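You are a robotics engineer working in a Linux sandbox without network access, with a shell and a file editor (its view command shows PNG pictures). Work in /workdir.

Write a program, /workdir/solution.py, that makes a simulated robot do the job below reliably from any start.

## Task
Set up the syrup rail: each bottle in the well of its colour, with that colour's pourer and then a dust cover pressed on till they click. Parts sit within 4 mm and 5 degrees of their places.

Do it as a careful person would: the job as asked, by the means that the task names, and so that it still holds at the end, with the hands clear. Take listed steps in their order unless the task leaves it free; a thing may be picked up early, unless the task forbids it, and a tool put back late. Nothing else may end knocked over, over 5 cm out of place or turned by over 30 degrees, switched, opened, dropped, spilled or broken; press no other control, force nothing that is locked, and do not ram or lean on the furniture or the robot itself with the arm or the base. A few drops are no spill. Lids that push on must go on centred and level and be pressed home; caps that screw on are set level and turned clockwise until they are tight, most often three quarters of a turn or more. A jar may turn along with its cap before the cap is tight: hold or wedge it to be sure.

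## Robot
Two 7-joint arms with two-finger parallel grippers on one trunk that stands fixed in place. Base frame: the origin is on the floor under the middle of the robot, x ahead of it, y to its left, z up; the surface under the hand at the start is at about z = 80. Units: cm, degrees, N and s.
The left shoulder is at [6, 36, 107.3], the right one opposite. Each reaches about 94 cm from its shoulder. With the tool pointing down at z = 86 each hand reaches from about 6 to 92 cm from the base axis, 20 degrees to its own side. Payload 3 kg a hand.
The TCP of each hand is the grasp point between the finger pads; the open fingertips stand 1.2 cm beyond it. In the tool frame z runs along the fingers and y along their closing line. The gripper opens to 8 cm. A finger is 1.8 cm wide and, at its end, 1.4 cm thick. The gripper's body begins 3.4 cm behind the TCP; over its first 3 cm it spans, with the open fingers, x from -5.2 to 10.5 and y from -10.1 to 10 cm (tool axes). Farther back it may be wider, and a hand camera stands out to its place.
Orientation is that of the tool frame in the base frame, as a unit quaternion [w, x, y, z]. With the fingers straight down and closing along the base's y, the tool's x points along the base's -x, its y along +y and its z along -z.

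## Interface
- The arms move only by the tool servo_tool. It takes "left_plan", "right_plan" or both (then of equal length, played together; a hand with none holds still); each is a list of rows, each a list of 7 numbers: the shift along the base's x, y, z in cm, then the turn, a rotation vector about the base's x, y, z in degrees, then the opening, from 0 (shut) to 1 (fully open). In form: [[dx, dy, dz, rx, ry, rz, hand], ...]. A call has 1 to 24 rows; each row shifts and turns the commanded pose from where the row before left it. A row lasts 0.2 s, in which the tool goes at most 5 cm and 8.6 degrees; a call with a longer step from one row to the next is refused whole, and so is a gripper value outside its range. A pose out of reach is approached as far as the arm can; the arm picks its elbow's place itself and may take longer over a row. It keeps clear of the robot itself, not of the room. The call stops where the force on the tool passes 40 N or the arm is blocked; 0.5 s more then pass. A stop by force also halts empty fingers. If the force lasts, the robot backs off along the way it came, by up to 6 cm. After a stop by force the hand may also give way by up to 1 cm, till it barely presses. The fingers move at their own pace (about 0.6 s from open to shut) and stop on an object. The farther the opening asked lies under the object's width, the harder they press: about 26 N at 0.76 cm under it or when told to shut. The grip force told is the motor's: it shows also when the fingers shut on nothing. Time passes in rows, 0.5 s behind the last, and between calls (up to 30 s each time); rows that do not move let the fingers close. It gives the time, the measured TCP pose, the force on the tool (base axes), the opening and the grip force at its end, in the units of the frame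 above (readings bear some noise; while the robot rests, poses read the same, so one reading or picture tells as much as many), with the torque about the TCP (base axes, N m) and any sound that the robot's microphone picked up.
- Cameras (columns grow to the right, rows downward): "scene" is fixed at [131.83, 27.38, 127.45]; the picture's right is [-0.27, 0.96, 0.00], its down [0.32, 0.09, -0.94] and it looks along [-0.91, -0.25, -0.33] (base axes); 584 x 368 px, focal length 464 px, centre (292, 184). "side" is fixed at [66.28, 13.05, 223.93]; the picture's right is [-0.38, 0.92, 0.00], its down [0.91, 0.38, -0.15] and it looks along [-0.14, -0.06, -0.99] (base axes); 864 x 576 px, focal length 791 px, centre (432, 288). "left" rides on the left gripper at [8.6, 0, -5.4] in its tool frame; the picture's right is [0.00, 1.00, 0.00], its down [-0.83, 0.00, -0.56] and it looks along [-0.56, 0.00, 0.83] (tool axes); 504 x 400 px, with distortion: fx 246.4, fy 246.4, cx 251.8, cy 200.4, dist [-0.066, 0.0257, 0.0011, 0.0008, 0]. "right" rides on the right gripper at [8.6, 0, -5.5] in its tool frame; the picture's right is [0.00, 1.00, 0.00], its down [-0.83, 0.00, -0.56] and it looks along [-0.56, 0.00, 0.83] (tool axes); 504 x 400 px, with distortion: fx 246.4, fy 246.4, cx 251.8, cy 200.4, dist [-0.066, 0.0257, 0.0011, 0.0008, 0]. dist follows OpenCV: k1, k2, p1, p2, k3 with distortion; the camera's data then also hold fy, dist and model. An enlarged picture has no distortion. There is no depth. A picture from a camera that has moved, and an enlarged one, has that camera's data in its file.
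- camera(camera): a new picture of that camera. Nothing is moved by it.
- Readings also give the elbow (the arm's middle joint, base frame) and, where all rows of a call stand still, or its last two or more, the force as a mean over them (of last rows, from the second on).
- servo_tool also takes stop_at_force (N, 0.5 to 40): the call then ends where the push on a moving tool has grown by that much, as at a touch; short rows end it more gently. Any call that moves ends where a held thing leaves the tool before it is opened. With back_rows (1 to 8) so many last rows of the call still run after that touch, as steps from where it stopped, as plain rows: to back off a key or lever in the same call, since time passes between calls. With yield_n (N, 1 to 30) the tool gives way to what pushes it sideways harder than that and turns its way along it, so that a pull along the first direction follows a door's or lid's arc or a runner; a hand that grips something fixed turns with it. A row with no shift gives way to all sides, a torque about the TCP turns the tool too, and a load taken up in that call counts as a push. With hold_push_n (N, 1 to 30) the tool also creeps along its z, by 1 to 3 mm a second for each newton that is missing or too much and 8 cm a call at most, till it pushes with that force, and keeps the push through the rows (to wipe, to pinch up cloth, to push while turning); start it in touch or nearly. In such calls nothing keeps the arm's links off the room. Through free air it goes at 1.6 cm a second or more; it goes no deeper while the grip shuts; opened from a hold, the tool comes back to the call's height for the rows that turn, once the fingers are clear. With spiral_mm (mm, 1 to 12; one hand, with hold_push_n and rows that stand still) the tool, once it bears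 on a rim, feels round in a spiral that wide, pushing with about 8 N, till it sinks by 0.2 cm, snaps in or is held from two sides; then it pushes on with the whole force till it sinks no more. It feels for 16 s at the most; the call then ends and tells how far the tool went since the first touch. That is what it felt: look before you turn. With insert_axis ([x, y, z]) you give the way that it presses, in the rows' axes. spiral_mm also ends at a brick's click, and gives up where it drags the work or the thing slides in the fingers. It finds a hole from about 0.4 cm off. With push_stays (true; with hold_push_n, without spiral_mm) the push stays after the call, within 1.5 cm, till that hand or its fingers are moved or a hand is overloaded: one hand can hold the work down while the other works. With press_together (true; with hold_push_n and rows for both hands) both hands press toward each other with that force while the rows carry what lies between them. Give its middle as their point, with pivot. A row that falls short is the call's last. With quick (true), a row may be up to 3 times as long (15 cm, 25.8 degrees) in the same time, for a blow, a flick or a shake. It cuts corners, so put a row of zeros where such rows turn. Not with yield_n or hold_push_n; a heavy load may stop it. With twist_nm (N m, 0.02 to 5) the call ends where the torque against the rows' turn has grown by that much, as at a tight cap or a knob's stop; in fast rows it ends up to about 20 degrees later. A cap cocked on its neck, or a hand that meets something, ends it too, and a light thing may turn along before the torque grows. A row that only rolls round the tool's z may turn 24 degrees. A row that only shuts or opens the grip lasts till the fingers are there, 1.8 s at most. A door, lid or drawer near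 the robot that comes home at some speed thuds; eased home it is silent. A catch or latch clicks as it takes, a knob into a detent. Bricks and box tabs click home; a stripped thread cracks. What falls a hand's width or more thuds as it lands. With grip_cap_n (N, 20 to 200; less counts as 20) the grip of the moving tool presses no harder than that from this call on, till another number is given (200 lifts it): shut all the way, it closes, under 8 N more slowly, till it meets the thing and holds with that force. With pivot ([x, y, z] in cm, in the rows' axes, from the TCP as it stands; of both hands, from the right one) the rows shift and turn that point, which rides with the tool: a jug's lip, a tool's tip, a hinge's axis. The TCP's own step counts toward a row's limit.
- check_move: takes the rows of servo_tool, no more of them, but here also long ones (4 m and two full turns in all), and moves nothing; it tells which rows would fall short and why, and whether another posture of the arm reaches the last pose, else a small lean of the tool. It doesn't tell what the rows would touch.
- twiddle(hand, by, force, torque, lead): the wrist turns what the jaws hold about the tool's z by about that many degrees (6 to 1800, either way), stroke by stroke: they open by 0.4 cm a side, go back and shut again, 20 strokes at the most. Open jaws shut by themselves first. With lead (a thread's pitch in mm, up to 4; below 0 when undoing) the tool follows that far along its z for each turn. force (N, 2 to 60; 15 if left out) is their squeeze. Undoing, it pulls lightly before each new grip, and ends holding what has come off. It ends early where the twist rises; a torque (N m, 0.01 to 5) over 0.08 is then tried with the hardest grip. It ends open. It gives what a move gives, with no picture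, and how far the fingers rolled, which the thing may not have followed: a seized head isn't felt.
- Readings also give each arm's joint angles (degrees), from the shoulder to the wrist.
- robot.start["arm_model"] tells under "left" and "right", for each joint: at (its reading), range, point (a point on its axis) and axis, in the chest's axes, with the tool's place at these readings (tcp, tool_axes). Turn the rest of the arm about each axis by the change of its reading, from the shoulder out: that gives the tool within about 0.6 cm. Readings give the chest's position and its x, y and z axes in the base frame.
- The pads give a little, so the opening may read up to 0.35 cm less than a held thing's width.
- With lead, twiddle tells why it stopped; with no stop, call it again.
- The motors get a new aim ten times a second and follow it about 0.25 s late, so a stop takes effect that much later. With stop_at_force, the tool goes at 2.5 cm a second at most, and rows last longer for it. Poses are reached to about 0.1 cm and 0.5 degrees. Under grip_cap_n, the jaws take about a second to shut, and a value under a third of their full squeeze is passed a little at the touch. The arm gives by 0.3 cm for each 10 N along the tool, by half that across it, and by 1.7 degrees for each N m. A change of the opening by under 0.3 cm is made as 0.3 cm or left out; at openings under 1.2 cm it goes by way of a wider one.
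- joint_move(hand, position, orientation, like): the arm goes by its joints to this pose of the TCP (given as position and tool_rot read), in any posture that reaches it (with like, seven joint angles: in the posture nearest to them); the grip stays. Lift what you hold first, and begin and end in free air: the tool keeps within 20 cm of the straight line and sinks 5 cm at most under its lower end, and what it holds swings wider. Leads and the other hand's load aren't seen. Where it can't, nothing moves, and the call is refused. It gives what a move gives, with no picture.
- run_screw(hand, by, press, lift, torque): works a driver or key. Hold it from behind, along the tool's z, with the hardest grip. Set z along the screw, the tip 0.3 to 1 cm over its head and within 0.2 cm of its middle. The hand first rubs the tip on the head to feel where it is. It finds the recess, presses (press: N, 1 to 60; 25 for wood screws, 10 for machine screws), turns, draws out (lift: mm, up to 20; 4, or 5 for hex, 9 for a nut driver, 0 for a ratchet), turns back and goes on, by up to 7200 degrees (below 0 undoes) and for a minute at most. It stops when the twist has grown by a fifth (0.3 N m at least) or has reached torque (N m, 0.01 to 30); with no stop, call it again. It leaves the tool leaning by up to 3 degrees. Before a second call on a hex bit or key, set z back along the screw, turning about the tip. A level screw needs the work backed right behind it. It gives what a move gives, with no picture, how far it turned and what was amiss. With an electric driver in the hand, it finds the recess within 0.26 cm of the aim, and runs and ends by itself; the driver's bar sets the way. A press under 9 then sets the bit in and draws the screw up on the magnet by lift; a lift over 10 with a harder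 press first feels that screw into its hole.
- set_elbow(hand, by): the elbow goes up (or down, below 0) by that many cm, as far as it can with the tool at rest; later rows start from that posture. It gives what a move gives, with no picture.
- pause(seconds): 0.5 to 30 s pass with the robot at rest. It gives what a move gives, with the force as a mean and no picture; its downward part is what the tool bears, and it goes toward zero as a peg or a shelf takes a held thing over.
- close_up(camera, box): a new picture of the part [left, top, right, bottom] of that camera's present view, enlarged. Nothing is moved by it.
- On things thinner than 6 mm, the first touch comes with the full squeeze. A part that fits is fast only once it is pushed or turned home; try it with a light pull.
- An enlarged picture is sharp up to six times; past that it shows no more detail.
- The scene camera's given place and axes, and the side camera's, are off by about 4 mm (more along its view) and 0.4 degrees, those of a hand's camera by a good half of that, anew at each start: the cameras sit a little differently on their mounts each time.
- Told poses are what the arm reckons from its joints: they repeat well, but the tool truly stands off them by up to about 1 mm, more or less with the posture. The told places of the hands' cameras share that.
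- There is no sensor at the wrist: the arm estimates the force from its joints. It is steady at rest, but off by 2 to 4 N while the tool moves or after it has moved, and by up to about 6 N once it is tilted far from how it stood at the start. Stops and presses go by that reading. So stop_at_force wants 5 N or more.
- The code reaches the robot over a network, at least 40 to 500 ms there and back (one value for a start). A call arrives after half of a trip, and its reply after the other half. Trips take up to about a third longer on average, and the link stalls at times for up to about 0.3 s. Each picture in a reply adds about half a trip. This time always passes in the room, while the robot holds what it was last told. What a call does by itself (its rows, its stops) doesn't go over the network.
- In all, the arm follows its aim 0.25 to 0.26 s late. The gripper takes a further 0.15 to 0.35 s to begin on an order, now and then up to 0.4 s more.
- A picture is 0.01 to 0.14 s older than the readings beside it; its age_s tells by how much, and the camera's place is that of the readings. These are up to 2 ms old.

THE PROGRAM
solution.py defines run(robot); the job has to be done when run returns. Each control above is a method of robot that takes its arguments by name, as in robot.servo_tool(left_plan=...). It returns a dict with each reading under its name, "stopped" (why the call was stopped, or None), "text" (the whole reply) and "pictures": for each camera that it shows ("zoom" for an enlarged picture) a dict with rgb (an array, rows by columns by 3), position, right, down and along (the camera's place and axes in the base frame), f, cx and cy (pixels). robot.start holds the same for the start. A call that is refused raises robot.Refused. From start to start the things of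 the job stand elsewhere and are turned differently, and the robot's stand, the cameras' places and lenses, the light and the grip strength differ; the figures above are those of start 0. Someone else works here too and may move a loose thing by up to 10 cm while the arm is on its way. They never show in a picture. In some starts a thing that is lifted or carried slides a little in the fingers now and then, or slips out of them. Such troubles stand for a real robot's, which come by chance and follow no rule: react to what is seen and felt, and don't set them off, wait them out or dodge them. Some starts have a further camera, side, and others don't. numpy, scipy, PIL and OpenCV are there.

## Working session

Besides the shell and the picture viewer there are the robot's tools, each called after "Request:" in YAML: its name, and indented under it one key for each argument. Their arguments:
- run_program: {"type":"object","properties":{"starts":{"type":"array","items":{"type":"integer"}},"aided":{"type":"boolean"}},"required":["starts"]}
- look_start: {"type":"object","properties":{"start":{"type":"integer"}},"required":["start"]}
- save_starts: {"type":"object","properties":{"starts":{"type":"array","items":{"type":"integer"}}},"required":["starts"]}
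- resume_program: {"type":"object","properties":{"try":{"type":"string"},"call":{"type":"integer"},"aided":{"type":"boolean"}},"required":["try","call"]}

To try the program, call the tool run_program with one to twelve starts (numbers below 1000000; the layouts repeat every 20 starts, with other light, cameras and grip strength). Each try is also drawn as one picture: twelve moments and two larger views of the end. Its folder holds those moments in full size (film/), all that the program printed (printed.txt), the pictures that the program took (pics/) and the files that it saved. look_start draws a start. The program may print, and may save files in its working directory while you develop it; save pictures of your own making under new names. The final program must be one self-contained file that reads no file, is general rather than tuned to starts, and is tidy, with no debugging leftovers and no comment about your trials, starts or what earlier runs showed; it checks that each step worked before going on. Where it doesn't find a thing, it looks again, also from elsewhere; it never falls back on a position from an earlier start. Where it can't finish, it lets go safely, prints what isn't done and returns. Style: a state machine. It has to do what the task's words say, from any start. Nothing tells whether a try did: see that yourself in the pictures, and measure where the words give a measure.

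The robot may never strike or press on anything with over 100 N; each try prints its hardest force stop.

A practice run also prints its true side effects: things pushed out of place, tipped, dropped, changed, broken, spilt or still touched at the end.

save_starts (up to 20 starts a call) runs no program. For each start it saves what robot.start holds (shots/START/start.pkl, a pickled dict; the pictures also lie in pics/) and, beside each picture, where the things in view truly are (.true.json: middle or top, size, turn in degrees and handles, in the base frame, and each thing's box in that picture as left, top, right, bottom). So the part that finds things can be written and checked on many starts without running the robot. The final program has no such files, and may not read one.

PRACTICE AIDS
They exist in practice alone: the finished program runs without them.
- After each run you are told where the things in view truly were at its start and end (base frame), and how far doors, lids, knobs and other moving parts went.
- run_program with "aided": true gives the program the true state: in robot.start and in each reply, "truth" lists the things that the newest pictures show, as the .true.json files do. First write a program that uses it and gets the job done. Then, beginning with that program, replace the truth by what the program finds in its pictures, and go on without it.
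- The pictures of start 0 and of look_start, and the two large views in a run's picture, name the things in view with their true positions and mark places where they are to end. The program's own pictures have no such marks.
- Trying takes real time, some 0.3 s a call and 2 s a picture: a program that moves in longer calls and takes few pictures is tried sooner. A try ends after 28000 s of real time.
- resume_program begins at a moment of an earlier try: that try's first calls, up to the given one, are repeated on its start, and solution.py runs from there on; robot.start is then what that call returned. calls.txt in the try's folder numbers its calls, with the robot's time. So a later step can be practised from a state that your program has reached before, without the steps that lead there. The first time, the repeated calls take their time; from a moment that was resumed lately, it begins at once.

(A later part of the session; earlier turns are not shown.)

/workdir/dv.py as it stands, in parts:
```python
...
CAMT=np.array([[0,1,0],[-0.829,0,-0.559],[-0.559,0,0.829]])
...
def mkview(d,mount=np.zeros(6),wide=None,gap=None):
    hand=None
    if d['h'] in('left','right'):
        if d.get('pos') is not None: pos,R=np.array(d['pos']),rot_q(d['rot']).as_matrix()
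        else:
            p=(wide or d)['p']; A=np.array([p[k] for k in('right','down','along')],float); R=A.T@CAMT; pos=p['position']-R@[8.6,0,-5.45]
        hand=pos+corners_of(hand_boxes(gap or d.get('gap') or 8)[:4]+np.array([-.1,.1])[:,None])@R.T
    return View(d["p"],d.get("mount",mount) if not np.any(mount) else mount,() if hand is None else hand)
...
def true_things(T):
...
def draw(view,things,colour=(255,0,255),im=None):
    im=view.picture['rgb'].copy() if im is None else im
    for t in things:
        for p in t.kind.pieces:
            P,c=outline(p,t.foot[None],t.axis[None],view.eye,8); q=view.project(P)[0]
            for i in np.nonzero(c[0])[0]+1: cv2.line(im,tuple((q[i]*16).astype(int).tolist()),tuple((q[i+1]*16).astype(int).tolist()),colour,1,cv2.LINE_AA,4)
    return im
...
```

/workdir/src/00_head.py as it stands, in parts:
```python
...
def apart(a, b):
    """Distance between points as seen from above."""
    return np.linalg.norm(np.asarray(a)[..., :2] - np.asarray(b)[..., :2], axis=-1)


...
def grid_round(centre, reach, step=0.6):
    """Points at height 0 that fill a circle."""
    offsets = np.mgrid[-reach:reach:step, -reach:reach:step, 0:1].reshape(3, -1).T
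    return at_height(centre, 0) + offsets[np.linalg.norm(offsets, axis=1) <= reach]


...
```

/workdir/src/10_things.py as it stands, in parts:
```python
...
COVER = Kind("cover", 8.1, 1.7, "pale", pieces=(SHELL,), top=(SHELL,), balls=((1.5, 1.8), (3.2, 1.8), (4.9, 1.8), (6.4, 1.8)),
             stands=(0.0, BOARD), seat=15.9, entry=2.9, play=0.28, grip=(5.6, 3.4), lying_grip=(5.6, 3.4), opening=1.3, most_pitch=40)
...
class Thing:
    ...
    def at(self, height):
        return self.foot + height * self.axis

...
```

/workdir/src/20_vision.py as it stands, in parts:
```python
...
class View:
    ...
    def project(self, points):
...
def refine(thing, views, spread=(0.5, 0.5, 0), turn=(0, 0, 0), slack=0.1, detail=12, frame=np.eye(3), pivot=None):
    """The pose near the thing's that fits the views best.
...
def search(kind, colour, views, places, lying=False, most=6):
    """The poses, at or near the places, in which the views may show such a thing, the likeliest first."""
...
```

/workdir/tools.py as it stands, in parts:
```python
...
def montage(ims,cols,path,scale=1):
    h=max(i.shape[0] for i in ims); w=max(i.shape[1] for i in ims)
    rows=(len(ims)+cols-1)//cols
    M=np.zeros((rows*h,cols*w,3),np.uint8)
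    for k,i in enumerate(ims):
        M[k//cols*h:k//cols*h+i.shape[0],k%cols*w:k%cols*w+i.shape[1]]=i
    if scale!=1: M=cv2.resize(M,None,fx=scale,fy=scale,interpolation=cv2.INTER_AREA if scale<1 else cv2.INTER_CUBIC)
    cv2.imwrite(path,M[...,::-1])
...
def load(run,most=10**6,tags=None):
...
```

```bash
cd /workdir && awk '/#238/{p=1} p' runs/016_start4/log.txt | grep -v -e PRINT -e "stopped in row.*force" -e hover | head -42 | cut -c1-185; echo; awk '/#272/{p=1} p' runs/016_start11/log.txt | grep -v -e PRINT -e "stopped in row.*force" -e hover -e "hold gap"| head -48 | cut -c1-185
```

```text
 414.6 #238      ! stopped in row 13 (left hand): the held thing left the tool; thud  z 99.12 F 0.1 gap 2.41 
 414.6 #238 CARRY RAISED Dropped('the cover slipped out of the left hand')
 424.7 #247      seat cover 0.40
 424.7 #247 TRACE > SURVEY cpu0
 445.4 #257      joint_move [40.3, -72.5, -40.8, 137.4, -40.8, 105.7, -76.8]
 456.1 #266 TAKE_STOCK > CHOOSE 
   cover@[60.65, -23.77, 80.9] s0.76 
   cover@[60.35, -29.94, 80.9] s0.76 
   cover@[60.0, -35.78, 80.9] s0.77 
   cover@[75.25, 62.15, 80.0] s0.88 cpu4
 467.1 #268 CHOOSE > LOCATE red cover@[60.65, -23.77, 80.9] s0.76 cpu0
 476.6 #275      above cover@[60.64, -23.74, 80.65] s0.89 d [-0.02, -0.02, -0.25] err[0.04, 0.06, -0.2] tilt0 clear
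 476.6 #275 LOCATE > PICK cover@[60.64, -23.74, 80.9] s0.89 err[0.04, 0.06, 0.05] tilt0 clear left cost 3.5 pitch 20 yaws -50 40  cpu1
 485.2 #279 PICK > CARRY 3.33 z 86.66 cpu0
 491.8 #283      hold gap 3.33 true off [-0.07, -0.06, 0.11] tilt 0 / 1
 491.8 #284      above red pourer@[69.87, 17.99, 96.06] s0.92 d [-0.04, -0.08, -0.04] err[0.07, -0.01, -0.09] tilt0 red
 513.0 #294 CHOOSE > LOCATE yellow cover@[60.35, -29.94, 80.9] s0.76 cpu0
 518.0 #300      above cover@[60.33, -29.71, 80.95] s0.91 d [-0.0, -0.0, 0.05] err[0.03, -0.01, 0.1] tilt0 clear
 518.0 #300 LOCATE > PICK cover@[60.33, -29.71, 80.9] s0.91 err[0.03, -0.01, 0.05] tilt0 clear right cost 4.4 pitch 30 yaws -110 10  cpu2
 526.2 #304 PICK > CARRY 3.33 z 86.73 cpu0
 537.9 #309      hold gap 3.33 true off [0.08, 0.04, 0.09] tilt 10 / 10
 537.9 #310      above yellow pourer@[69.5, 10.18, 96.06] s0.92 d [0.08, 0.04, -0.04] err[0.0, -0.02, -0.09] tilt0 yellow
 550.6 #317      !  snap  z 102.26 F 31.1 gap 3.31 
 554.6 #319 CHOOSE > LOCATE purple cover@[60.0, -35.78, 80.9] s0.77 cpu0
 563.5 #327      above cover@[59.93, -35.69, 81.01] s0.87 d [0.02, 0.01, 0.11] err[0.03, 0.01, 0.16] tilt0 clear
 563.5 #327 LOCATE > PICK cover@[59.93, -35.69, 80.9] s0.87 err[0.03, 0.01, 0.05] tilt0 clear right cost 1.5 pitch 0 yaws -230 -230  cpu1
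 577.1 #332 PICK > CARRY 3.33 z 86.69 cpu0
 583.3 #336      hold gap 3.33 true off [0.02, 0.01, -0.05] tilt 20 / 20
 583.3 #337      above purple pourer@[69.36, -5.86, 96.23] s0.92 d [0.02, -0.05, 0.13] err[0.06, 0.04, 0.08] tilt0 purple
 597.0 #344      !  snap  z 101.5 F 24.4 gap 3.31 
 606.2 #348 CHOOSE > LOCATE green cover@[75.25, 62.15, 80.0] s0.88 cpu0
 614.4 #357      above cover@[75.48, 59.9, 80.88] s0.34 d [0.03, -0.16, -0.02] err[14.78, 40.5, 3.23] tilt90 clear
 614.4 #357 LOCATE > SURVEY cpu1
 632.4 #369      !   ['row 1'] z 118.33 F 2.3 gap 4.64 [-163.4, 57.3, 146.6, 139.9, -27.5, 92.1, -93.9]
 641.2 #377 TAKE_STOCK > CHOOSE 
   cover@[58.18, 16.3, 81.7] ax[0.61, 0.79, 0.0] s0.92 cpu3
 655.8 #379      joint_move [40.3, -73.3, -40.9, 137.5, -40.9, 105.8, -77.0]
 655.8 #379 CHOOSE > LOCATE green cover@[58.18, 16.3, 81.7] ax[0.61, 0.79, 0.0] s0.92 cpu0
 666.1 #387 LOCATE > PICK cover@[63.2, 22.26, 81.22] ax[-0.67, -0.74, 0.06] s0.96 err[-0.19, -0.16, -0.22] tilt90 clear left cost 7.1 pitch 36 yaws 48 50 to spot [51.5953514  10.1136353
 677.0 #393 PICK > PUT_DOWN 3.31 z 81.76 cpu0
 689.7 #400 CHOOSE > LOCATE green cover@[51.54, 9.92, 80.0] s0.96 cpu0
 693.5 #406      above cover@[51.85, 10.24, 80.88] s1.00 d [-0.02, -0.04, -0.02] err[0.05, 0.04, 0.93] tilt180 clear

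 498.3 #272      ! stopped in row 4 (right hand): the held thing left the tool;   z 95.97 F 1.2 gap 0.0 
 498.3 #272 CARRY RAISED Dropped('the cover slipped out of the right hand')
 511.9 #281      seat cover 0.34
 511.9 #281 TRACE > SURVEY cpu0
 523.8 #284      joint_move [40.5, -73.3, -41.0, 137.3, -40.8, 105.8, -77.3]
 550.9 #303 TAKE_STOCK > CHOOSE 
   cover@[58.39, -34.24, 80.9] s0.55 
   cover@[59.85, -28.36, 80.0] s0.52 
   cover@[39.98, 56.94, 80.9] s0.42 cpu4
 559.2 #304 CHOOSE > LOCATE yellow cover@[59.85, -28.36, 80.0] s0.52 cpu0
 564.5 #310      above cover@[59.8, -28.23, 81.21] s0.90 d [-0.0, -0.0, 0.31] err[0.1, 0.07, 0.36] tilt0 clear
 564.5 #310 LOCATE > PICK cover@[59.8, -28.23, 80.9] s0.90 err[0.1, 0.07, 0.05] tilt0 clear right cost 3.5 pitch 20 yaws -70 40  cpu2
 572.8 #314 PICK > CARRY 3.44 z 86.7 cpu0
 579.8 #319      above yellow pourer@[65.67, 12.68, 96.34] s0.87 d [0.11, 0.09, 0.24] err[0.07, 0.08, 0.19] tilt0 yellow
 597.8 #328 CHOOSE > LOCATE green cover@[58.39, -34.24, 80.9] s0.55 cpu0
 605.1 #335      above cover@[58.44, -34.09, 81.26] s0.86 d [0.01, -0.01, 0.36] err[0.14, 0.01, 0.41] tilt0 clear
 605.1 #335 LOCATE > PICK cover@[58.44, -34.09, 80.9] s0.86 err[0.14, 0.01, 0.05] tilt0 clear right cost 2.6 pitch 10 yaws -130 30  cpu1
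 616.8 #339 PICK > CARRY 3.44 z 86.78 cpu0
 625.7 #345      above green pourer@[65.84, 4.53, 96.35] s0.88 d [0.03, -0.01, 0.25] err[0.04, 0.03, 0.2] tilt0 green
 649.2 #355 CHOOSE > LOCATE purple cover@[39.98, 56.94, 80.9] s0.42 cpu0
 653.5 #361 LOCATE > SURVEY cpu1
 679.0 #379 TAKE_STOCK > CHOOSE 
   cover@[75.09, 47.77, 80.0] s0.61 cpu3
 686.1 #380 CHOOSE > LOCATE purple cover@[75.09, 47.77, 80.0] s0.61 cpu0
 692.0 #386 LOCATE > SURVEY cpu0
 718.3 #405 TAKE_STOCK > CHOOSE 
   cover@[77.07, 59.7, 80.9] s0.61 cpu3
 726.1 #406 CHOOSE > LOCATE purple cover@[77.07, 59.7, 80.9] s0.61 cpu0
 734.3 #415      above cover@[76.46, 60.3, 81.63] s0.39 d [-0.02, -0.07, 0.73] err[11.06, 39.7, -15.12] tilt0 clear
 734.3 #415 LOCATE > SURVEY cpu1
 758.5 #433 TAKE_STOCK > CHOOSE 
   cover@[78.65, 46.83, 80.9] s0.55 cpu3
 766.1 #434 CHOOSE > LOCATE purple cover@[78.65, 46.83, 80.9] s0.55 cpu0
 772.8 #440 LOCATE > SURVEY cpu1
 798.7 #458 TAKE_STOCK > CHOOSE 
   cover@[53.13, -23.81, 82.6] ax[0.98, 0.2, 0.0] s0.41 cpu3
 798.7 #458 CHOOSE > LOCATE purple cover@[53.13, -23.81, 82.6] ax[0.98, 0.2, 0.0] s0.41 cpu1
 807.8 #464 LOCATE RAISED Trouble('no hand can get at the cover')
 813.9 #466 CHOOSE > LOCATE purple cover@[61.15, -22.87, 83.68] ax[-1.0, 0.01, -0.01] s0.46 cpu0
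 822.8 #473 LOCATE > PICK cover@[60.77, -22.5, 82.19] ax[-0.92, -0.12, 0.36] s0.69 err[0.13, -0.0, -0.44] tilt66 clear left cost 9.2 pitch 18 yaws 7 -40 to spot [51.56163618 -2.0517189 
 831.1 #477 PICK > PUT_DOWN 3.4 z 84.52 cpu0
 850.0 #486 CHOOSE > LOCATE purple cover@[51.38, -1.89, 80.0] s0.69 cpu0
 856.2 #492      above cover@[51.54, -1.85, 80.53] s1.00 d [-0.02, 0.05, 0.53] err[0.04, 0.15, 0.58] tilt0 clear
 856.2 #492 LOCATE > PICK cover@[51.54, -1.85, 80.0] s1.00 err[0.04, 0.15, 0.05] tilt0 clear right cost 0.4 pitch 0 yaws -50 -50  cpu2
 865.0 #496 PICK > CARRY 3.36 z 85.86 cpu0
 870.0 #501      above purple pourer@[65.96, -3.24, 96.5] s0.90 d [0.01, -0.03, 0.4] err[0.06, 0.06, 0.35] tilt0 purple
 886.8 #510 CHOOSE > INSPECT purple cover@[51.54, -1.85, 80.0] s1.00 cpu0
 896.9 #517      seat cover 0.87
```

```bash
cd /workdir && cat > v2.py <<'E'
from dv import *
def z(run,ns):
    return [d for d in load(run,tags=['LOCATE']) if d['key']=='zoom' and ns[0]<=d['n']<=ns[1]]
D=z('016_start4',(380,387))+z('016_start4',(401,406))+z('016_start4',(269,275))+z('016_start11',(467,473))+z('016_start11',(487,492))+z('016_start4',(349,357))[:2]
print([d['n'] for d in D])
montage([cv2.resize(d['p']['rgb'],None,fx=320/max(d['p']['rgb'].shape),fy=320/max(d['p']['rgb'].shape),interpolation=cv2.INTER_AREA) for d in D],4,'m.png')
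E
python v2.py
```

```text
[382, 387, 403, 406, 272, 275, 470, 473, 489, 492, 351, 354]
```

View /workdir/m.png

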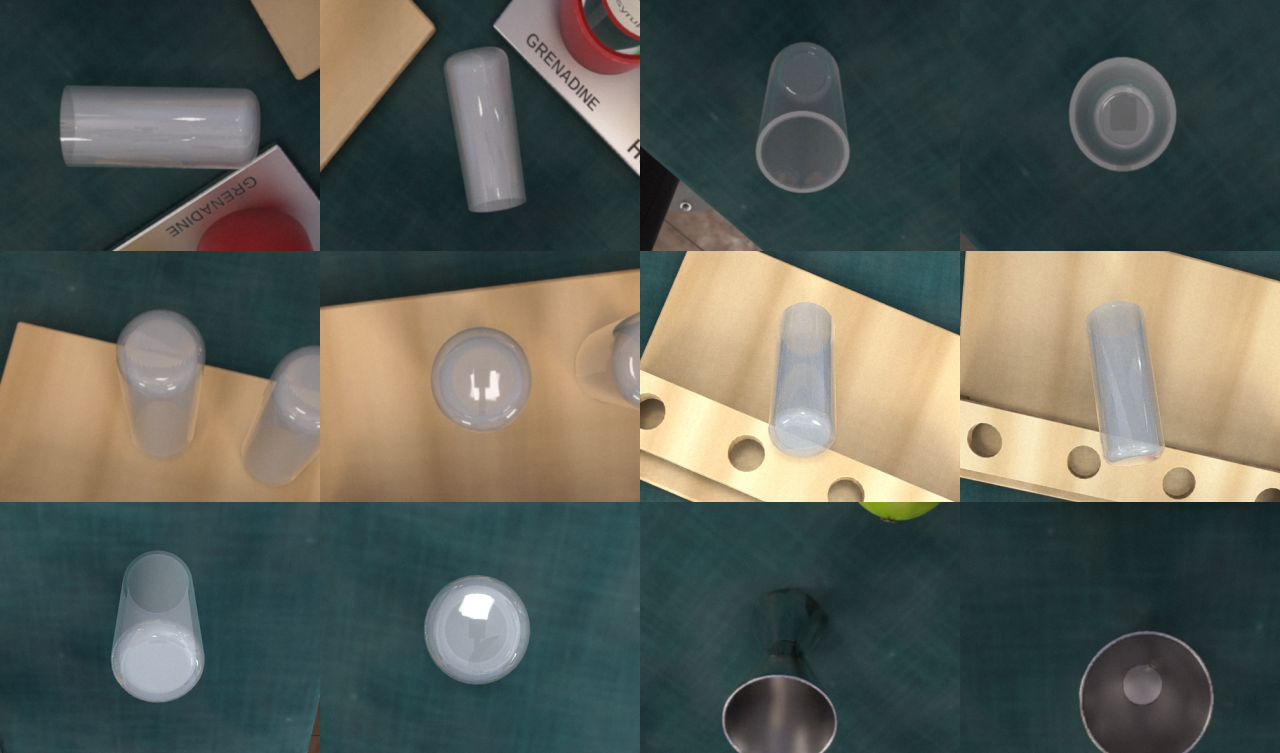

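```bash
cd /workdir && cat t7.py | head -40; python - <<'E'
from dv import *
for r in R12[:6]:
    D=load(r); print(r,[(d['tag'][:14],d['key'][0]) for d in D if d['tag'].startswith('close') and 'cover' in d['tag']])
E
```

```text
from dv import *
ims=[]
for run in R12:
    D=load(run); Z={}
    for i,d in enumerate(D):
        if d['tag'].startswith('close') and d['key']=='zoom': Z.setdefault(d['tag'],[]).append(i)
    for tag,I in Z.items():
        c=np.array([*map(float,tag.split()[-2:]),0]); t=min([t for t in true_things(D[I[0]]['truth']) if t.kind is not WELL],key=lambda t:apart(t.c,c))
        if t.kind is WELL or (t.kind is not COVER and run!=R12[0]): continue
        V=[mkview(D[i],wide=D[i-1]) for i in I]; P=grid_round(c,3)
        F=search(t.kind,t.colour,V,P,most=2)+search(t.kind,t.colour,V,P,True,most=3)
        F=sorted([refine(f,V,(.3,.3,.3),(0,0,0) if f.upright else (3,3,3),.07) for f in F],key=lambda t:-t.score)
        print(run[9:],t,t.t['tilt'],*['%.2f%s%d'%(f.score,'UL'[not f.upright],azimuth(f.axis)) for f in F[:3]],np.round(F[0].middle-t.c,1))
        if t.t['tilt']>20 and len(ims)<18: ims.append(draw(V[0],F[:1])[40:360,60:440])
montage(ims,6,'v/b3.png',0.8)
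012_start21 [('close clear du', 'r'), ('close clear du', 'z'), ('close clear du', 'r'), ('close clear du', 'z'), ('close clear du', 'r'), ('close clear du', 'z'), ('close clear du', 'r'), ('close clear du', 'z'), ('close clear du', 'r'), ('close clear du', 'z'), ('close clear du', 'r'), ('close clear du', 'z'), ('close clear du', 'r'), ('close clear du', 'z'), ('close clear du', 'r'), ('close clear du', 'z')]
012_start22 [('close clear du', 'r'), ('close clear du', 'z'), ('close clear du', 'r'), ('close clear du', 'z'), ('close clear du', 'r'), ('close clear du', 'z'), ('close clear du', 'r'), ('close clear du', 'z'), ('close clear du', 'r'), ('close clear du', 'z'), ('close clear du', 'r'), ('close clear du', 'z'), ('close clear du', 'r'), ('close clear du', 'z'), ('close clear du', 'r'), ('close clear du', 'z')]
012_start23 [('close clear du', 'r'), ('close clear du', 'z'), ('close clear du', 'r'), ('close clear du', 'z'), ('close clear du', 'r'), ('close clear du', 'z'), ('close clear du', 'r'), ('close clear du', 'z'), ('close clear du', 'r'), ('close clear du', 'z'), ('close clear du', 'r'), ('close clear du', 'z'), ('close clear du', 'r'), ('close clear du', 'z'), ('close clear du', 'r'), ('close clear du', 'z')]
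012_start25 [('close clear du', 'r'), ('close clear du', 'z'), ('close clear du', 'r'), ('close clear du', 'z'), ('close clear du', 'r'), ('close clear du', 'z'), ('close clear du', 'r'), ('close clear du', 'z'), ('close clear du', 'r'), ('close clear du', 'z'), ('close clear du', 'r'), ('close clear du', 'z'), ('close clear du', 'r'), ('close clear du', 'z'), ('close clear du', 'r'), ('close clear du', 'z')]
012_start26 [('close clear du', 'r'), ('close clear du', 'z'), ('close clear du', 'r'), ('close clear du', 'z'), ('close clear du', 'r'), ('close clear du', 'z'), ('close clear du', 'r'), ('close clear du', 'z'), ('close clear du', 'r'), ('close clear du', 'z'), ('close clear du', 'r'), ('close clear du', 'z'), ('close clear du', 'r'), ('close clear du', 'z'), ('close clear du', 'r'), ('close clear du', 'z')]
012_start27 [('close clear du', 'r'), ('close clear du', 'z'), ('close clear du', 'r'), ('close clear du', 'z'), ('close clear du', 'r'), ('close clear du', 'z'), ('close clear du', 'r'), ('close clear du', 'z'), ('close clear du', 'r'), ('close clear du', 'z'), ('close clear du', 'r'), ('close clear du', 'z'), ('close clear du', 'r'), ('close clear du', 'z'), ('close clear du', 'r'), ('close clear du', 'z')]
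```

```bash
cd /workdir && cat > mkset.py <<'E'
# collects close pairs of covers -> covers.pkl
from dv import *
import pickle
S=[]
def add(name,ds,c):
    t=min([t for t in true_things(ds[0]['truth']) if t.kind is COVER],key=lambda t:apart(t.c,c)); S.append(dict(name=name,ds=ds,c=t.c,tilt=t.t['tilt']))
for run in R12:
    D=load(run); Z={}
    for i,d in enumerate(D):
        if d['tag'].startswith('close clear') and d['key']=='zoom':
            if d.get('pos') is None:
                p=D[i-1]['p']; A=np.array([p[k] for k in('right','down','along')],float); R=A.T@CAMT; d['pos']=p['position']-R@[8.6,0,-5.45]; d['rot']=np.roll(Rotation.from_matrix(R).as_quat(),1)
            Z.setdefault(d['tag'],[]).append(d)
    for tag,ds in Z.items(): add(run[9:],ds,np.array([*map(float,tag.split()[-2:]),0]))
for run,L in(('016_start4',[((382,387),(60,19)),((403,406),(52,10)),((272,275),(60.6,-23.7))]),('016_start11',[((470,473),(57,-23)),((489,492),(51.5,-2))])):
    D=load(run,tags=['LOCATE'])
    for ns,c in L: add(run[4:],[d for d in D if d['n'] in ns],np.array([*c,0.]))
pickle.dump(S,open('covers.pkl','wb')); print(len(S))
E
python mkset.py; cat > t18.py <<'E'
from dv import *
import pickle
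def flipped(t): return replace(t,foot=t.at(t.kind.height),axis=-t.axis)
ims=[]
for s in pickle.load(open('covers.pkl','rb')):
    V=[mkview(d) for d in s['ds']]; P=grid_round(s['c'],2.5,.4); ly=30<s['tilt']<150
    F=search(COVER,None,V,P,ly,3); f=max([refine(f,V,(.2,.2,.3),(3*ly,)*3,.08) for f in F],key=lambda f:f.score)
    out=''
    for sl in(.08,.04):
        a,b=[refine(refine(g,V,(.2,.2,.2),(2*ly,)*3,.08),V,(.05,.05,.05),(.5*ly,)*3,sl) for g in(f,flipped(f))]
        out+=' | %.2f %.2f  d %.2f'%(a.score,b.score,a.score-b.score)
    print(s['name'],s['tilt'],out,np.round(a.at(4.05)-s['c'],1),np.round(b.at(4.05)-s['c'],1))
    if ly:
        im=draw(V[-1],[a]); q=V[-1].project(a.at(4)).astype(int); im=np.pad(im,((150,150),(150,150),(0,0)))[q[1]:q[1]+300,q[0]:q[0]+300]; ims.append(im)
montage(ims,6,'m.png',0.75)
E
python t18.py
```

```text
29
21 90  | 0.99 0.92  d 0.08 | 0.94 0.81  d 0.13 [-0.4 -0.  -0. ] [-0.2 -0.1 -0.1]
21 90  | 0.73 0.69  d 0.04 | 0.51 0.47  d 0.04 [-0.4  0.1 -0.1] [-0.4 -0.  -0.6]
21 90  | 0.99 0.97  d 0.03 | 0.93 0.85  d 0.08 [-0.4  0.1 -0.1] [-0.6 -0.  -0.1]
21 98  | 0.85 0.83  d 0.03 | 0.73 0.67  d 0.06 [-0.3  0.2 -0. ] [-0.3  0.4 -0.1]
22 0  | 0.51 0.47  d 0.04 | 0.40 0.38  d 0.02 [0.1 0.  0.2] [ 0.1  0.  -0.6]
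22 0  | 0.46 0.40  d 0.06 | 0.31 0.28  d 0.03 [ 0.1 -0.   0.1] [ 0.1 -0.  -0.7]
22 0  | 0.51 0.46  d 0.05 | 0.37 0.34  d 0.04 [ 0.1 -0.   0.1] [ 0.  -0.  -0.7]
22 0  | 0.52 0.46  d 0.06 | 0.37 0.34  d 0.03 [ 0.1 -0.   0.2] [ 0.1 -0.  -0.6]
23 90  | 0.99 0.98  d 0.01 | 0.92 0.88  d 0.04 [-0.   0.1 -0.1] [ 0.1  0.2 -0.1]
23 90  | 0.89 0.85  d 0.03 | 0.82 0.77  d 0.05 [-0.   0.1 -0. ] [ 0.1 -0.  -0.2]
23 90  | 0.99 0.93  d 0.05 | 0.90 0.80  d 0.11 [0. 0. 0.] [-0.  -0.2  0. ]
23 98  | 0.89 0.89  d -0.00 | 0.72 0.72  d -0.01 [ 0.  -0.1 -0.1] [-0.   0.1 -0.1]
25 90  | 0.99 0.96  d 0.03 | 0.93 0.86  d 0.07 [ 0.2 -0.1 -0.4] [ 0.4  0.  -0.4]
25 90  | 0.99 0.92  d 0.06 | 0.90 0.79  d 0.11 [ 0.2 -0.1 -0.4] [ 0.2 -0.3 -0.4]
25 90  | 0.99 0.90  d 0.10 | 0.93 0.78  d 0.15 [ 0.2 -0.1 -0.3] [ 0.2 -0.3 -0.4]
25 90  | 0.99 0.96  d 0.02 | 0.90 0.83  d 0.07 [ 0.2 -0.2 -0.6] [-0.  -0.2 -0.6]
26 0  | 0.61 0.55  d 0.05 | 0.48 0.44  d 0.04 [ 0.3 -0.1  0.1] [ 0.3 -0.1 -0.7]
26 90  | 0.98 0.92  d 0.07 | 0.87 0.77  d 0.11 [ 0.2 -0.2 -0.1] [ 0.1 -0.3 -0.2]
26 90  | 0.75 0.75  d 0.01 | 0.50 0.50  d 0.00 [ 0.3 -0.2 -0.1] [ 0.3 -0.4 -0.1]
26 90  | 0.98 0.94  d 0.04 | 0.88 0.78  d 0.10 [ 0.3 -0.3 -0. ] [ 0.1 -0.2 -0.1]
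27 90  | 0.96 0.88  d 0.08 | 0.89 0.78  d 0.12 [-0.1  0.   0. ] [ 0.2  0.1 -0. ]
27 90  | 0.85 0.88  d -0.04 | 0.77 0.84  d -0.07 [-0.2 -0.1 -0.1] [-0.   0.  -0.1]
27 0  | 0.96 0.94  d 0.02 | 0.87 0.85  d 0.03 [0.  0.  0.2] [ 0.   0.  -0.6]
27 0  | 0.54 0.50  d 0.04 | 0.42 0.40  d 0.02 [-0.  -0.   0.3] [-0.  -0.  -0.6]
start4 90  | 0.96 0.96  d 0.00 | 0.86 0.84  d 0.02 [-0.   0.  -0.3] [-0.2 -0.2 -0.3]
start4 180  | 0.99 0.99  d 0.00 | 0.98 0.94  d 0.04 [0.1 0.1 0.6] [ 0.1  0.1 -0.1]
start4 0  | 0.84 0.77  d 0.07 | 0.71 0.56  d 0.14 [ 0.   0.1 -0. ] [ 0.   0.1 -0.7]
start11 66  | 0.69 0.66  d 0.03 | 0.46 0.42  d 0.04 [ 0.  -0.  -0.1] [ 0.5  0.  -0.3]
start11 0  | 0.99 0.97  d 0.02 | 0.93 0.88  d 0.05 [0.1 0.1 0.4] [ 0.1  0.1 -0.3]
```

```bash
cd /workdir && wc -l src/*.py && cat mk.sh && cat src/00_head.py src/10_things.py
```

```text
  114 src/00_head.py
  135 src/10_things.py
  284 src/20_vision.py
   65 src/30_ground.py
  221 src/40_arm.py
   59 src/50_plan.py
  439 src/60_job.py
 1317 total
#!/bin/bash
# mk.sh [dev] [extra.py]
cd /workdir; if [ "$1" = dev ]; then cat src/*.py dev_wrap.py $2 > solution.py; else cat src/*.py > solution.py; fi; python -c "import solution" && wc -l solution.py
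"""Sets up the syrup rail: bottles into their wells, then pourers, then dust covers.

Units are cm, degrees and N in the robot's base frame.  A hand pose is the vector
(x, y, z, yaw, lean_x, lean_y): the fingers point down with the camera towards the
azimuth `yaw`, and are then leaned by the given angles towards +x and +y.
"""
import itertools
from collections import Counter, deque
from contextlib import suppress
from dataclasses import dataclass, field, replace
from enum import Enum

import cv2
import numpy as np
from scipy import ndimage, optimize, sparse
from scipy.spatial import KDTree
from scipy.spatial.distance import cdist, pdist
from scipy.spatial.transform import Rotation

UP = np.array([0.0, 0.0, 1.0])
TABLE = 80.0
SAFE = TABLE + 16                   # a hand at this height passes over the glasses and the like
BOARD = 0.9                         # the thickness of the boards that parts are laid out on


class Trouble(Exception):
    """A step did not go as planned."""


class Dropped(Trouble):
    """The held part left the fingers."""


class FellShort(Trouble):
    """A pose was out of the arm's reach."""


# ---------------------------------------------------------------- geometry

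def unit(v):
    v = np.asarray(v, float)
    return v / np.maximum(np.linalg.norm(v, axis=-1, keepdims=True), 1e-9)


def heading(degrees):
    a = np.radians(degrees)
    return np.stack([np.cos(a), np.sin(a), np.zeros_like(a)], -1)


def azimuth(v):
    v = np.asarray(v, float)
    return np.degrees(np.arctan2(v[..., 1], v[..., 0]))


def wrap(degrees):
    return (degrees + 180.0) % 360.0 - 180.0


def apart(a, b):
    """Distance between points as seen from above."""
    return np.linalg.norm(np.asarray(a)[..., :2] - np.asarray(b)[..., :2], axis=-1)


def at_height(point, z):
    return np.array([point[0], point[1], z], float)


def excess(values, limit):
    return np.maximum(values - limit, 0)


def combinations(*choices):
    """One flat array for each list of choices, which together run through all their combinations."""
    return [grid.ravel() for grid in np.meshgrid(*choices, indexing="ij")]


def grid_round(centre, reach, step=0.6):
    """Points at height 0 that fill a circle."""
    offsets = np.mgrid[-reach:reach:step, -reach:reach:step, 0:1].reshape(3, -1).T
    return at_height(centre, 0) + offsets[np.linalg.norm(offsets, axis=1) <= reach]


def leaning(lean):
    return Rotation.from_rotvec(np.stack([lean[..., 1], -lean[..., 0], 0 * lean[..., 0]], -1), degrees=True)


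def attitude(pose):
    """The tool's rotation in a hand pose (or in an array of them)."""
    yaw = Rotation.from_rotvec(pose[..., 3:4] * UP, degrees=True)
    return leaning(pose[..., 4:6]) * yaw * Rotation.from_rotvec([np.pi, 0, 0])


def pose_of(position, rotation):
    fingers = rotation.apply(UP)
    lean = unit(fingers[:2]) * np.degrees(np.arccos(np.clip(-fingers[2], -1, 1)))
    return np.array([*position, azimuth((leaning(lean).inv() * rotation).apply([1, 0, 0])), *lean])


def pitched(tool_point, points, yaws, pitches):
    """Hand poses that bring a point of the tool's frame to `points`, with the fingers leaning to the camera's side."""
    poses = np.zeros((len(yaws), 6))
    poses[:, 3], poses[:, 4:] = yaws, np.reshape(pitches, (-1, 1)) * heading(yaws)[:, :2]
    poses[:, :3] = points - attitude(poses).apply(tool_point)
    return poses


def shifted(pose, shift):
    return pose + np.array([*shift, 0, 0, 0])


def no_lower(pose, z):
    return shifted(pose, excess(z, pose[2]) * UP)


# ---------------------------------------------------------------- the things

COLOURS = ("red", "yellow", "green", "purple")
WELL_PITCH = 8.0
PAD = np.array([0.0, 0.0, 0.25])    # the middle of the finger pads in the tool's frame


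@dataclass(frozen=True)
class Piece:
    """A convex stretch of a round thing: (radius, height) corners, its paint and its say in a fit."""
    corners: tuple
    paint: str                      # {} stands for the thing's colour, "glass" for any change of colour
    weight: float = 1.0
    ends: tuple = (True, True)      # whether its lower and its upper end face show in that paint


def ring(radius, height, paint, weight=1.0):
    return Piece(((radius, height - 0.05), (radius, height)), paint, weight)


@dataclass(frozen=True)
class Kind:
    """The shape of a round thing, with heights taken from its foot, and how it is handled."""
    name: str
    height: float
    radius: float
    paint: str                      # what catches the eye first
    pieces: tuple                   # its outline; the first piece is what it is known by
    top: tuple                      # its outline from straight above
    balls: tuple                    # (height, radius) of balls that fill it
    stands: tuple                   # the heights over the table at which its foot may be found
    seat: float = 0.0               # the height of its foot, when home, over the floor of the well
    entry: float = 0.0              # how far it goes in or on
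    play: float = 0.0               # how far off the middle it still finds its way in
    grip: tuple = ()                # the height at which it is taken, and the width there
    lying_grip: tuple = ()
    opening: float = 0.0            # how much wider than that the fingers open
    most_pitch: float = 0.0
    clicks: bool = True

    @property
    def mark(self):
        """The height of the middle of its first piece."""
        return (self.pieces[0].corners[0][1] + self.pieces[0].corners[-1][1]) / 2


CUP = Piece(((2.97, 0), (2.97, 3.8)), "{}")
COLLAR = Piece(((1.35, 2.2), (1.35, 3.5)), "{}")
SHELL = Piece(((1.71, 0), (1.71, 7.3), (1.5, 7.85), (1.0, 8.1)), "pale")

WELL = Kind("well", 3.8, 2.97, "{}", pieces=(CUP,), top=(CUP,), balls=((1.2, 3.6),), stands=(0.8,))
BOTTLE = Kind("bottle", 17.5, 2.5, "{}",
              pieces=(Piece(((2.5, 5.2), (2.5, 10.3)), "{} label", 1.0, (False, False)),
                      Piece(((2.47, 0.1), (2.47, 11.4), (2.2, 12.5), (1.26, 14.3)), "glass"),
                      Piece(((1.26, 14.3), (1.26, 17.5)), "glass", 0.3)),
              top=(ring(2.45, 11.4, "glass"), ring(0.93, 17.5, "glass", 0.5), ring(0.84, 16.5, "glass", 0.5)),
              balls=((2.5, 2.6), (5, 2.6), (7.5, 2.6), (10, 2.6), (12, 2.3), (14.5, 1.4), (16, 1.65)),
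              stands=(0.0, BOARD), seat=0.0, entry=3.8, play=0.5, grip=(14.55, 3.05), lying_grip=(8.0, 5.0), opening=2.4,
              most_pitch=20, clicks=False)
POURER = Kind("pourer", 7.9, 1.35, "{}",
              pieces=(COLLAR, Piece(((0.85, 0), (1.0, 2.2)), "black", 0.5, (True, False)),
                      Piece(((0.41, 3.5), (0.41, 5.6)), "glass", 0.3, (False, False))),
              top=(COLLAR,), balls=((1, 1.05), (2.6, 1.45), (4.5, 0.5), (5.5, 0.6), (6.8, 1.25)),
              stands=(0.0, 1.3), seat=15.3, entry=2.2, play=0.28, grip=(4.95, 0.8), lying_grip=(4.8, 0.8), opening=2.4, most_pitch=40)
COVER = Kind("cover", 8.1, 1.7, "pale", pieces=(SHELL,), top=(SHELL,), balls=((1.5, 1.8), (3.2, 1.8), (4.9, 1.8), (6.4, 1.8)),
             stands=(0.0, BOARD), seat=15.9, entry=2.9, play=0.28, grip=(5.6, 3.4), lying_grip=(5.6, 3.4), opening=1.3, most_pitch=40)
STACK = (WELL, BOTTLE, POURER, COVER)


@dataclass(eq=False)
class Thing:
    kind: Kind
    colour: str
    foot: np.ndarray                # the middle of its lower end
    axis: np.ndarray = field(default_factory=UP.copy)
    score: float = 0.0              # how well it fits the pictures
    bend: float = None              # the azimuth towards which a pourer's spout is bent

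    def __str__(self):
        return " ".join(filter(None, (self.colour, self.kind.name)))

    def at(self, height):
        return self.foot + height * self.axis

    @property
    def mark(self):
        return self.at(self.kind.mark)

    @property
    def upright(self):
        return self.axis[2] > 0.9

    @property
    def grip(self):
        return self.kind.grip if self.upright else self.kind.lying_grip

    @property
    def balls(self):
        return np.array([[*self.at(height), radius] for height, radius in self.kind.balls])

    def overlaps(self, other):
        mine, theirs = self.balls, other.balls
        return np.any(cdist(mine[:, :3], theirs[:, :3]) < 0.7 * (mine[:, 3:] + theirs[:, 3]))


def balls_of(things):
    return np.concatenate([np.zeros((0, 4))] + [thing.balls for thing in things])


def hand_boxes(gap):
    """The hand as boxes in the tool's frame, rows of (low corner, high corner); the first four are the fingers."""
    y = gap / 2
    return np.array([
        [[-0.9, y, -0.7], [0.9, y + 1.4, 1.2]], [[-0.9, -y - 1.4, -0.7], [0.9, -y, 1.2]],
        [[-1.1, y + 0.4, -3.45], [1.1, y + 2.7, -0.7]], [[-1.1, -y - 2.7, -3.45], [1.1, -y - 0.4, -0.7]],
        [[-2.1, -10.1, -5.0], [2.1, 10.1, -3.45]], [[-3.2, -10.3, -10.5], [3.2, 10.3, -5.0]],
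        [[-5.2, -1.5, -8.2], [-2.1, 1.5, -4.5]], [[2.1, -1.6, -8.2], [10.6, 1.6, -4.6]],
        [[-5.2, -5.2, -27.0], [5.2, 5.2, -10.5]]])


def corners_of(boxes):
    picks = np.array(list(itertools.product((0, 1), repeat=3)))
    return boxes[:, picks, np.arange(3)]


def box_clearance(poses, boxes, balls):
    """For each hand pose, the least distance between boxes that ride on the tool and balls."""
    local = (balls[:, :3] - poses[:, None, :3]) @ attitude(poses).as_matrix()
    least = np.full(len(poses), 99.0)
    for low, high in boxes:
        outside = np.linalg.norm(local - np.clip(local, low, high), axis=-1)
        least = np.minimum(least, np.min(outside - balls[:, 3], 1, initial=99.0))
    return least
```

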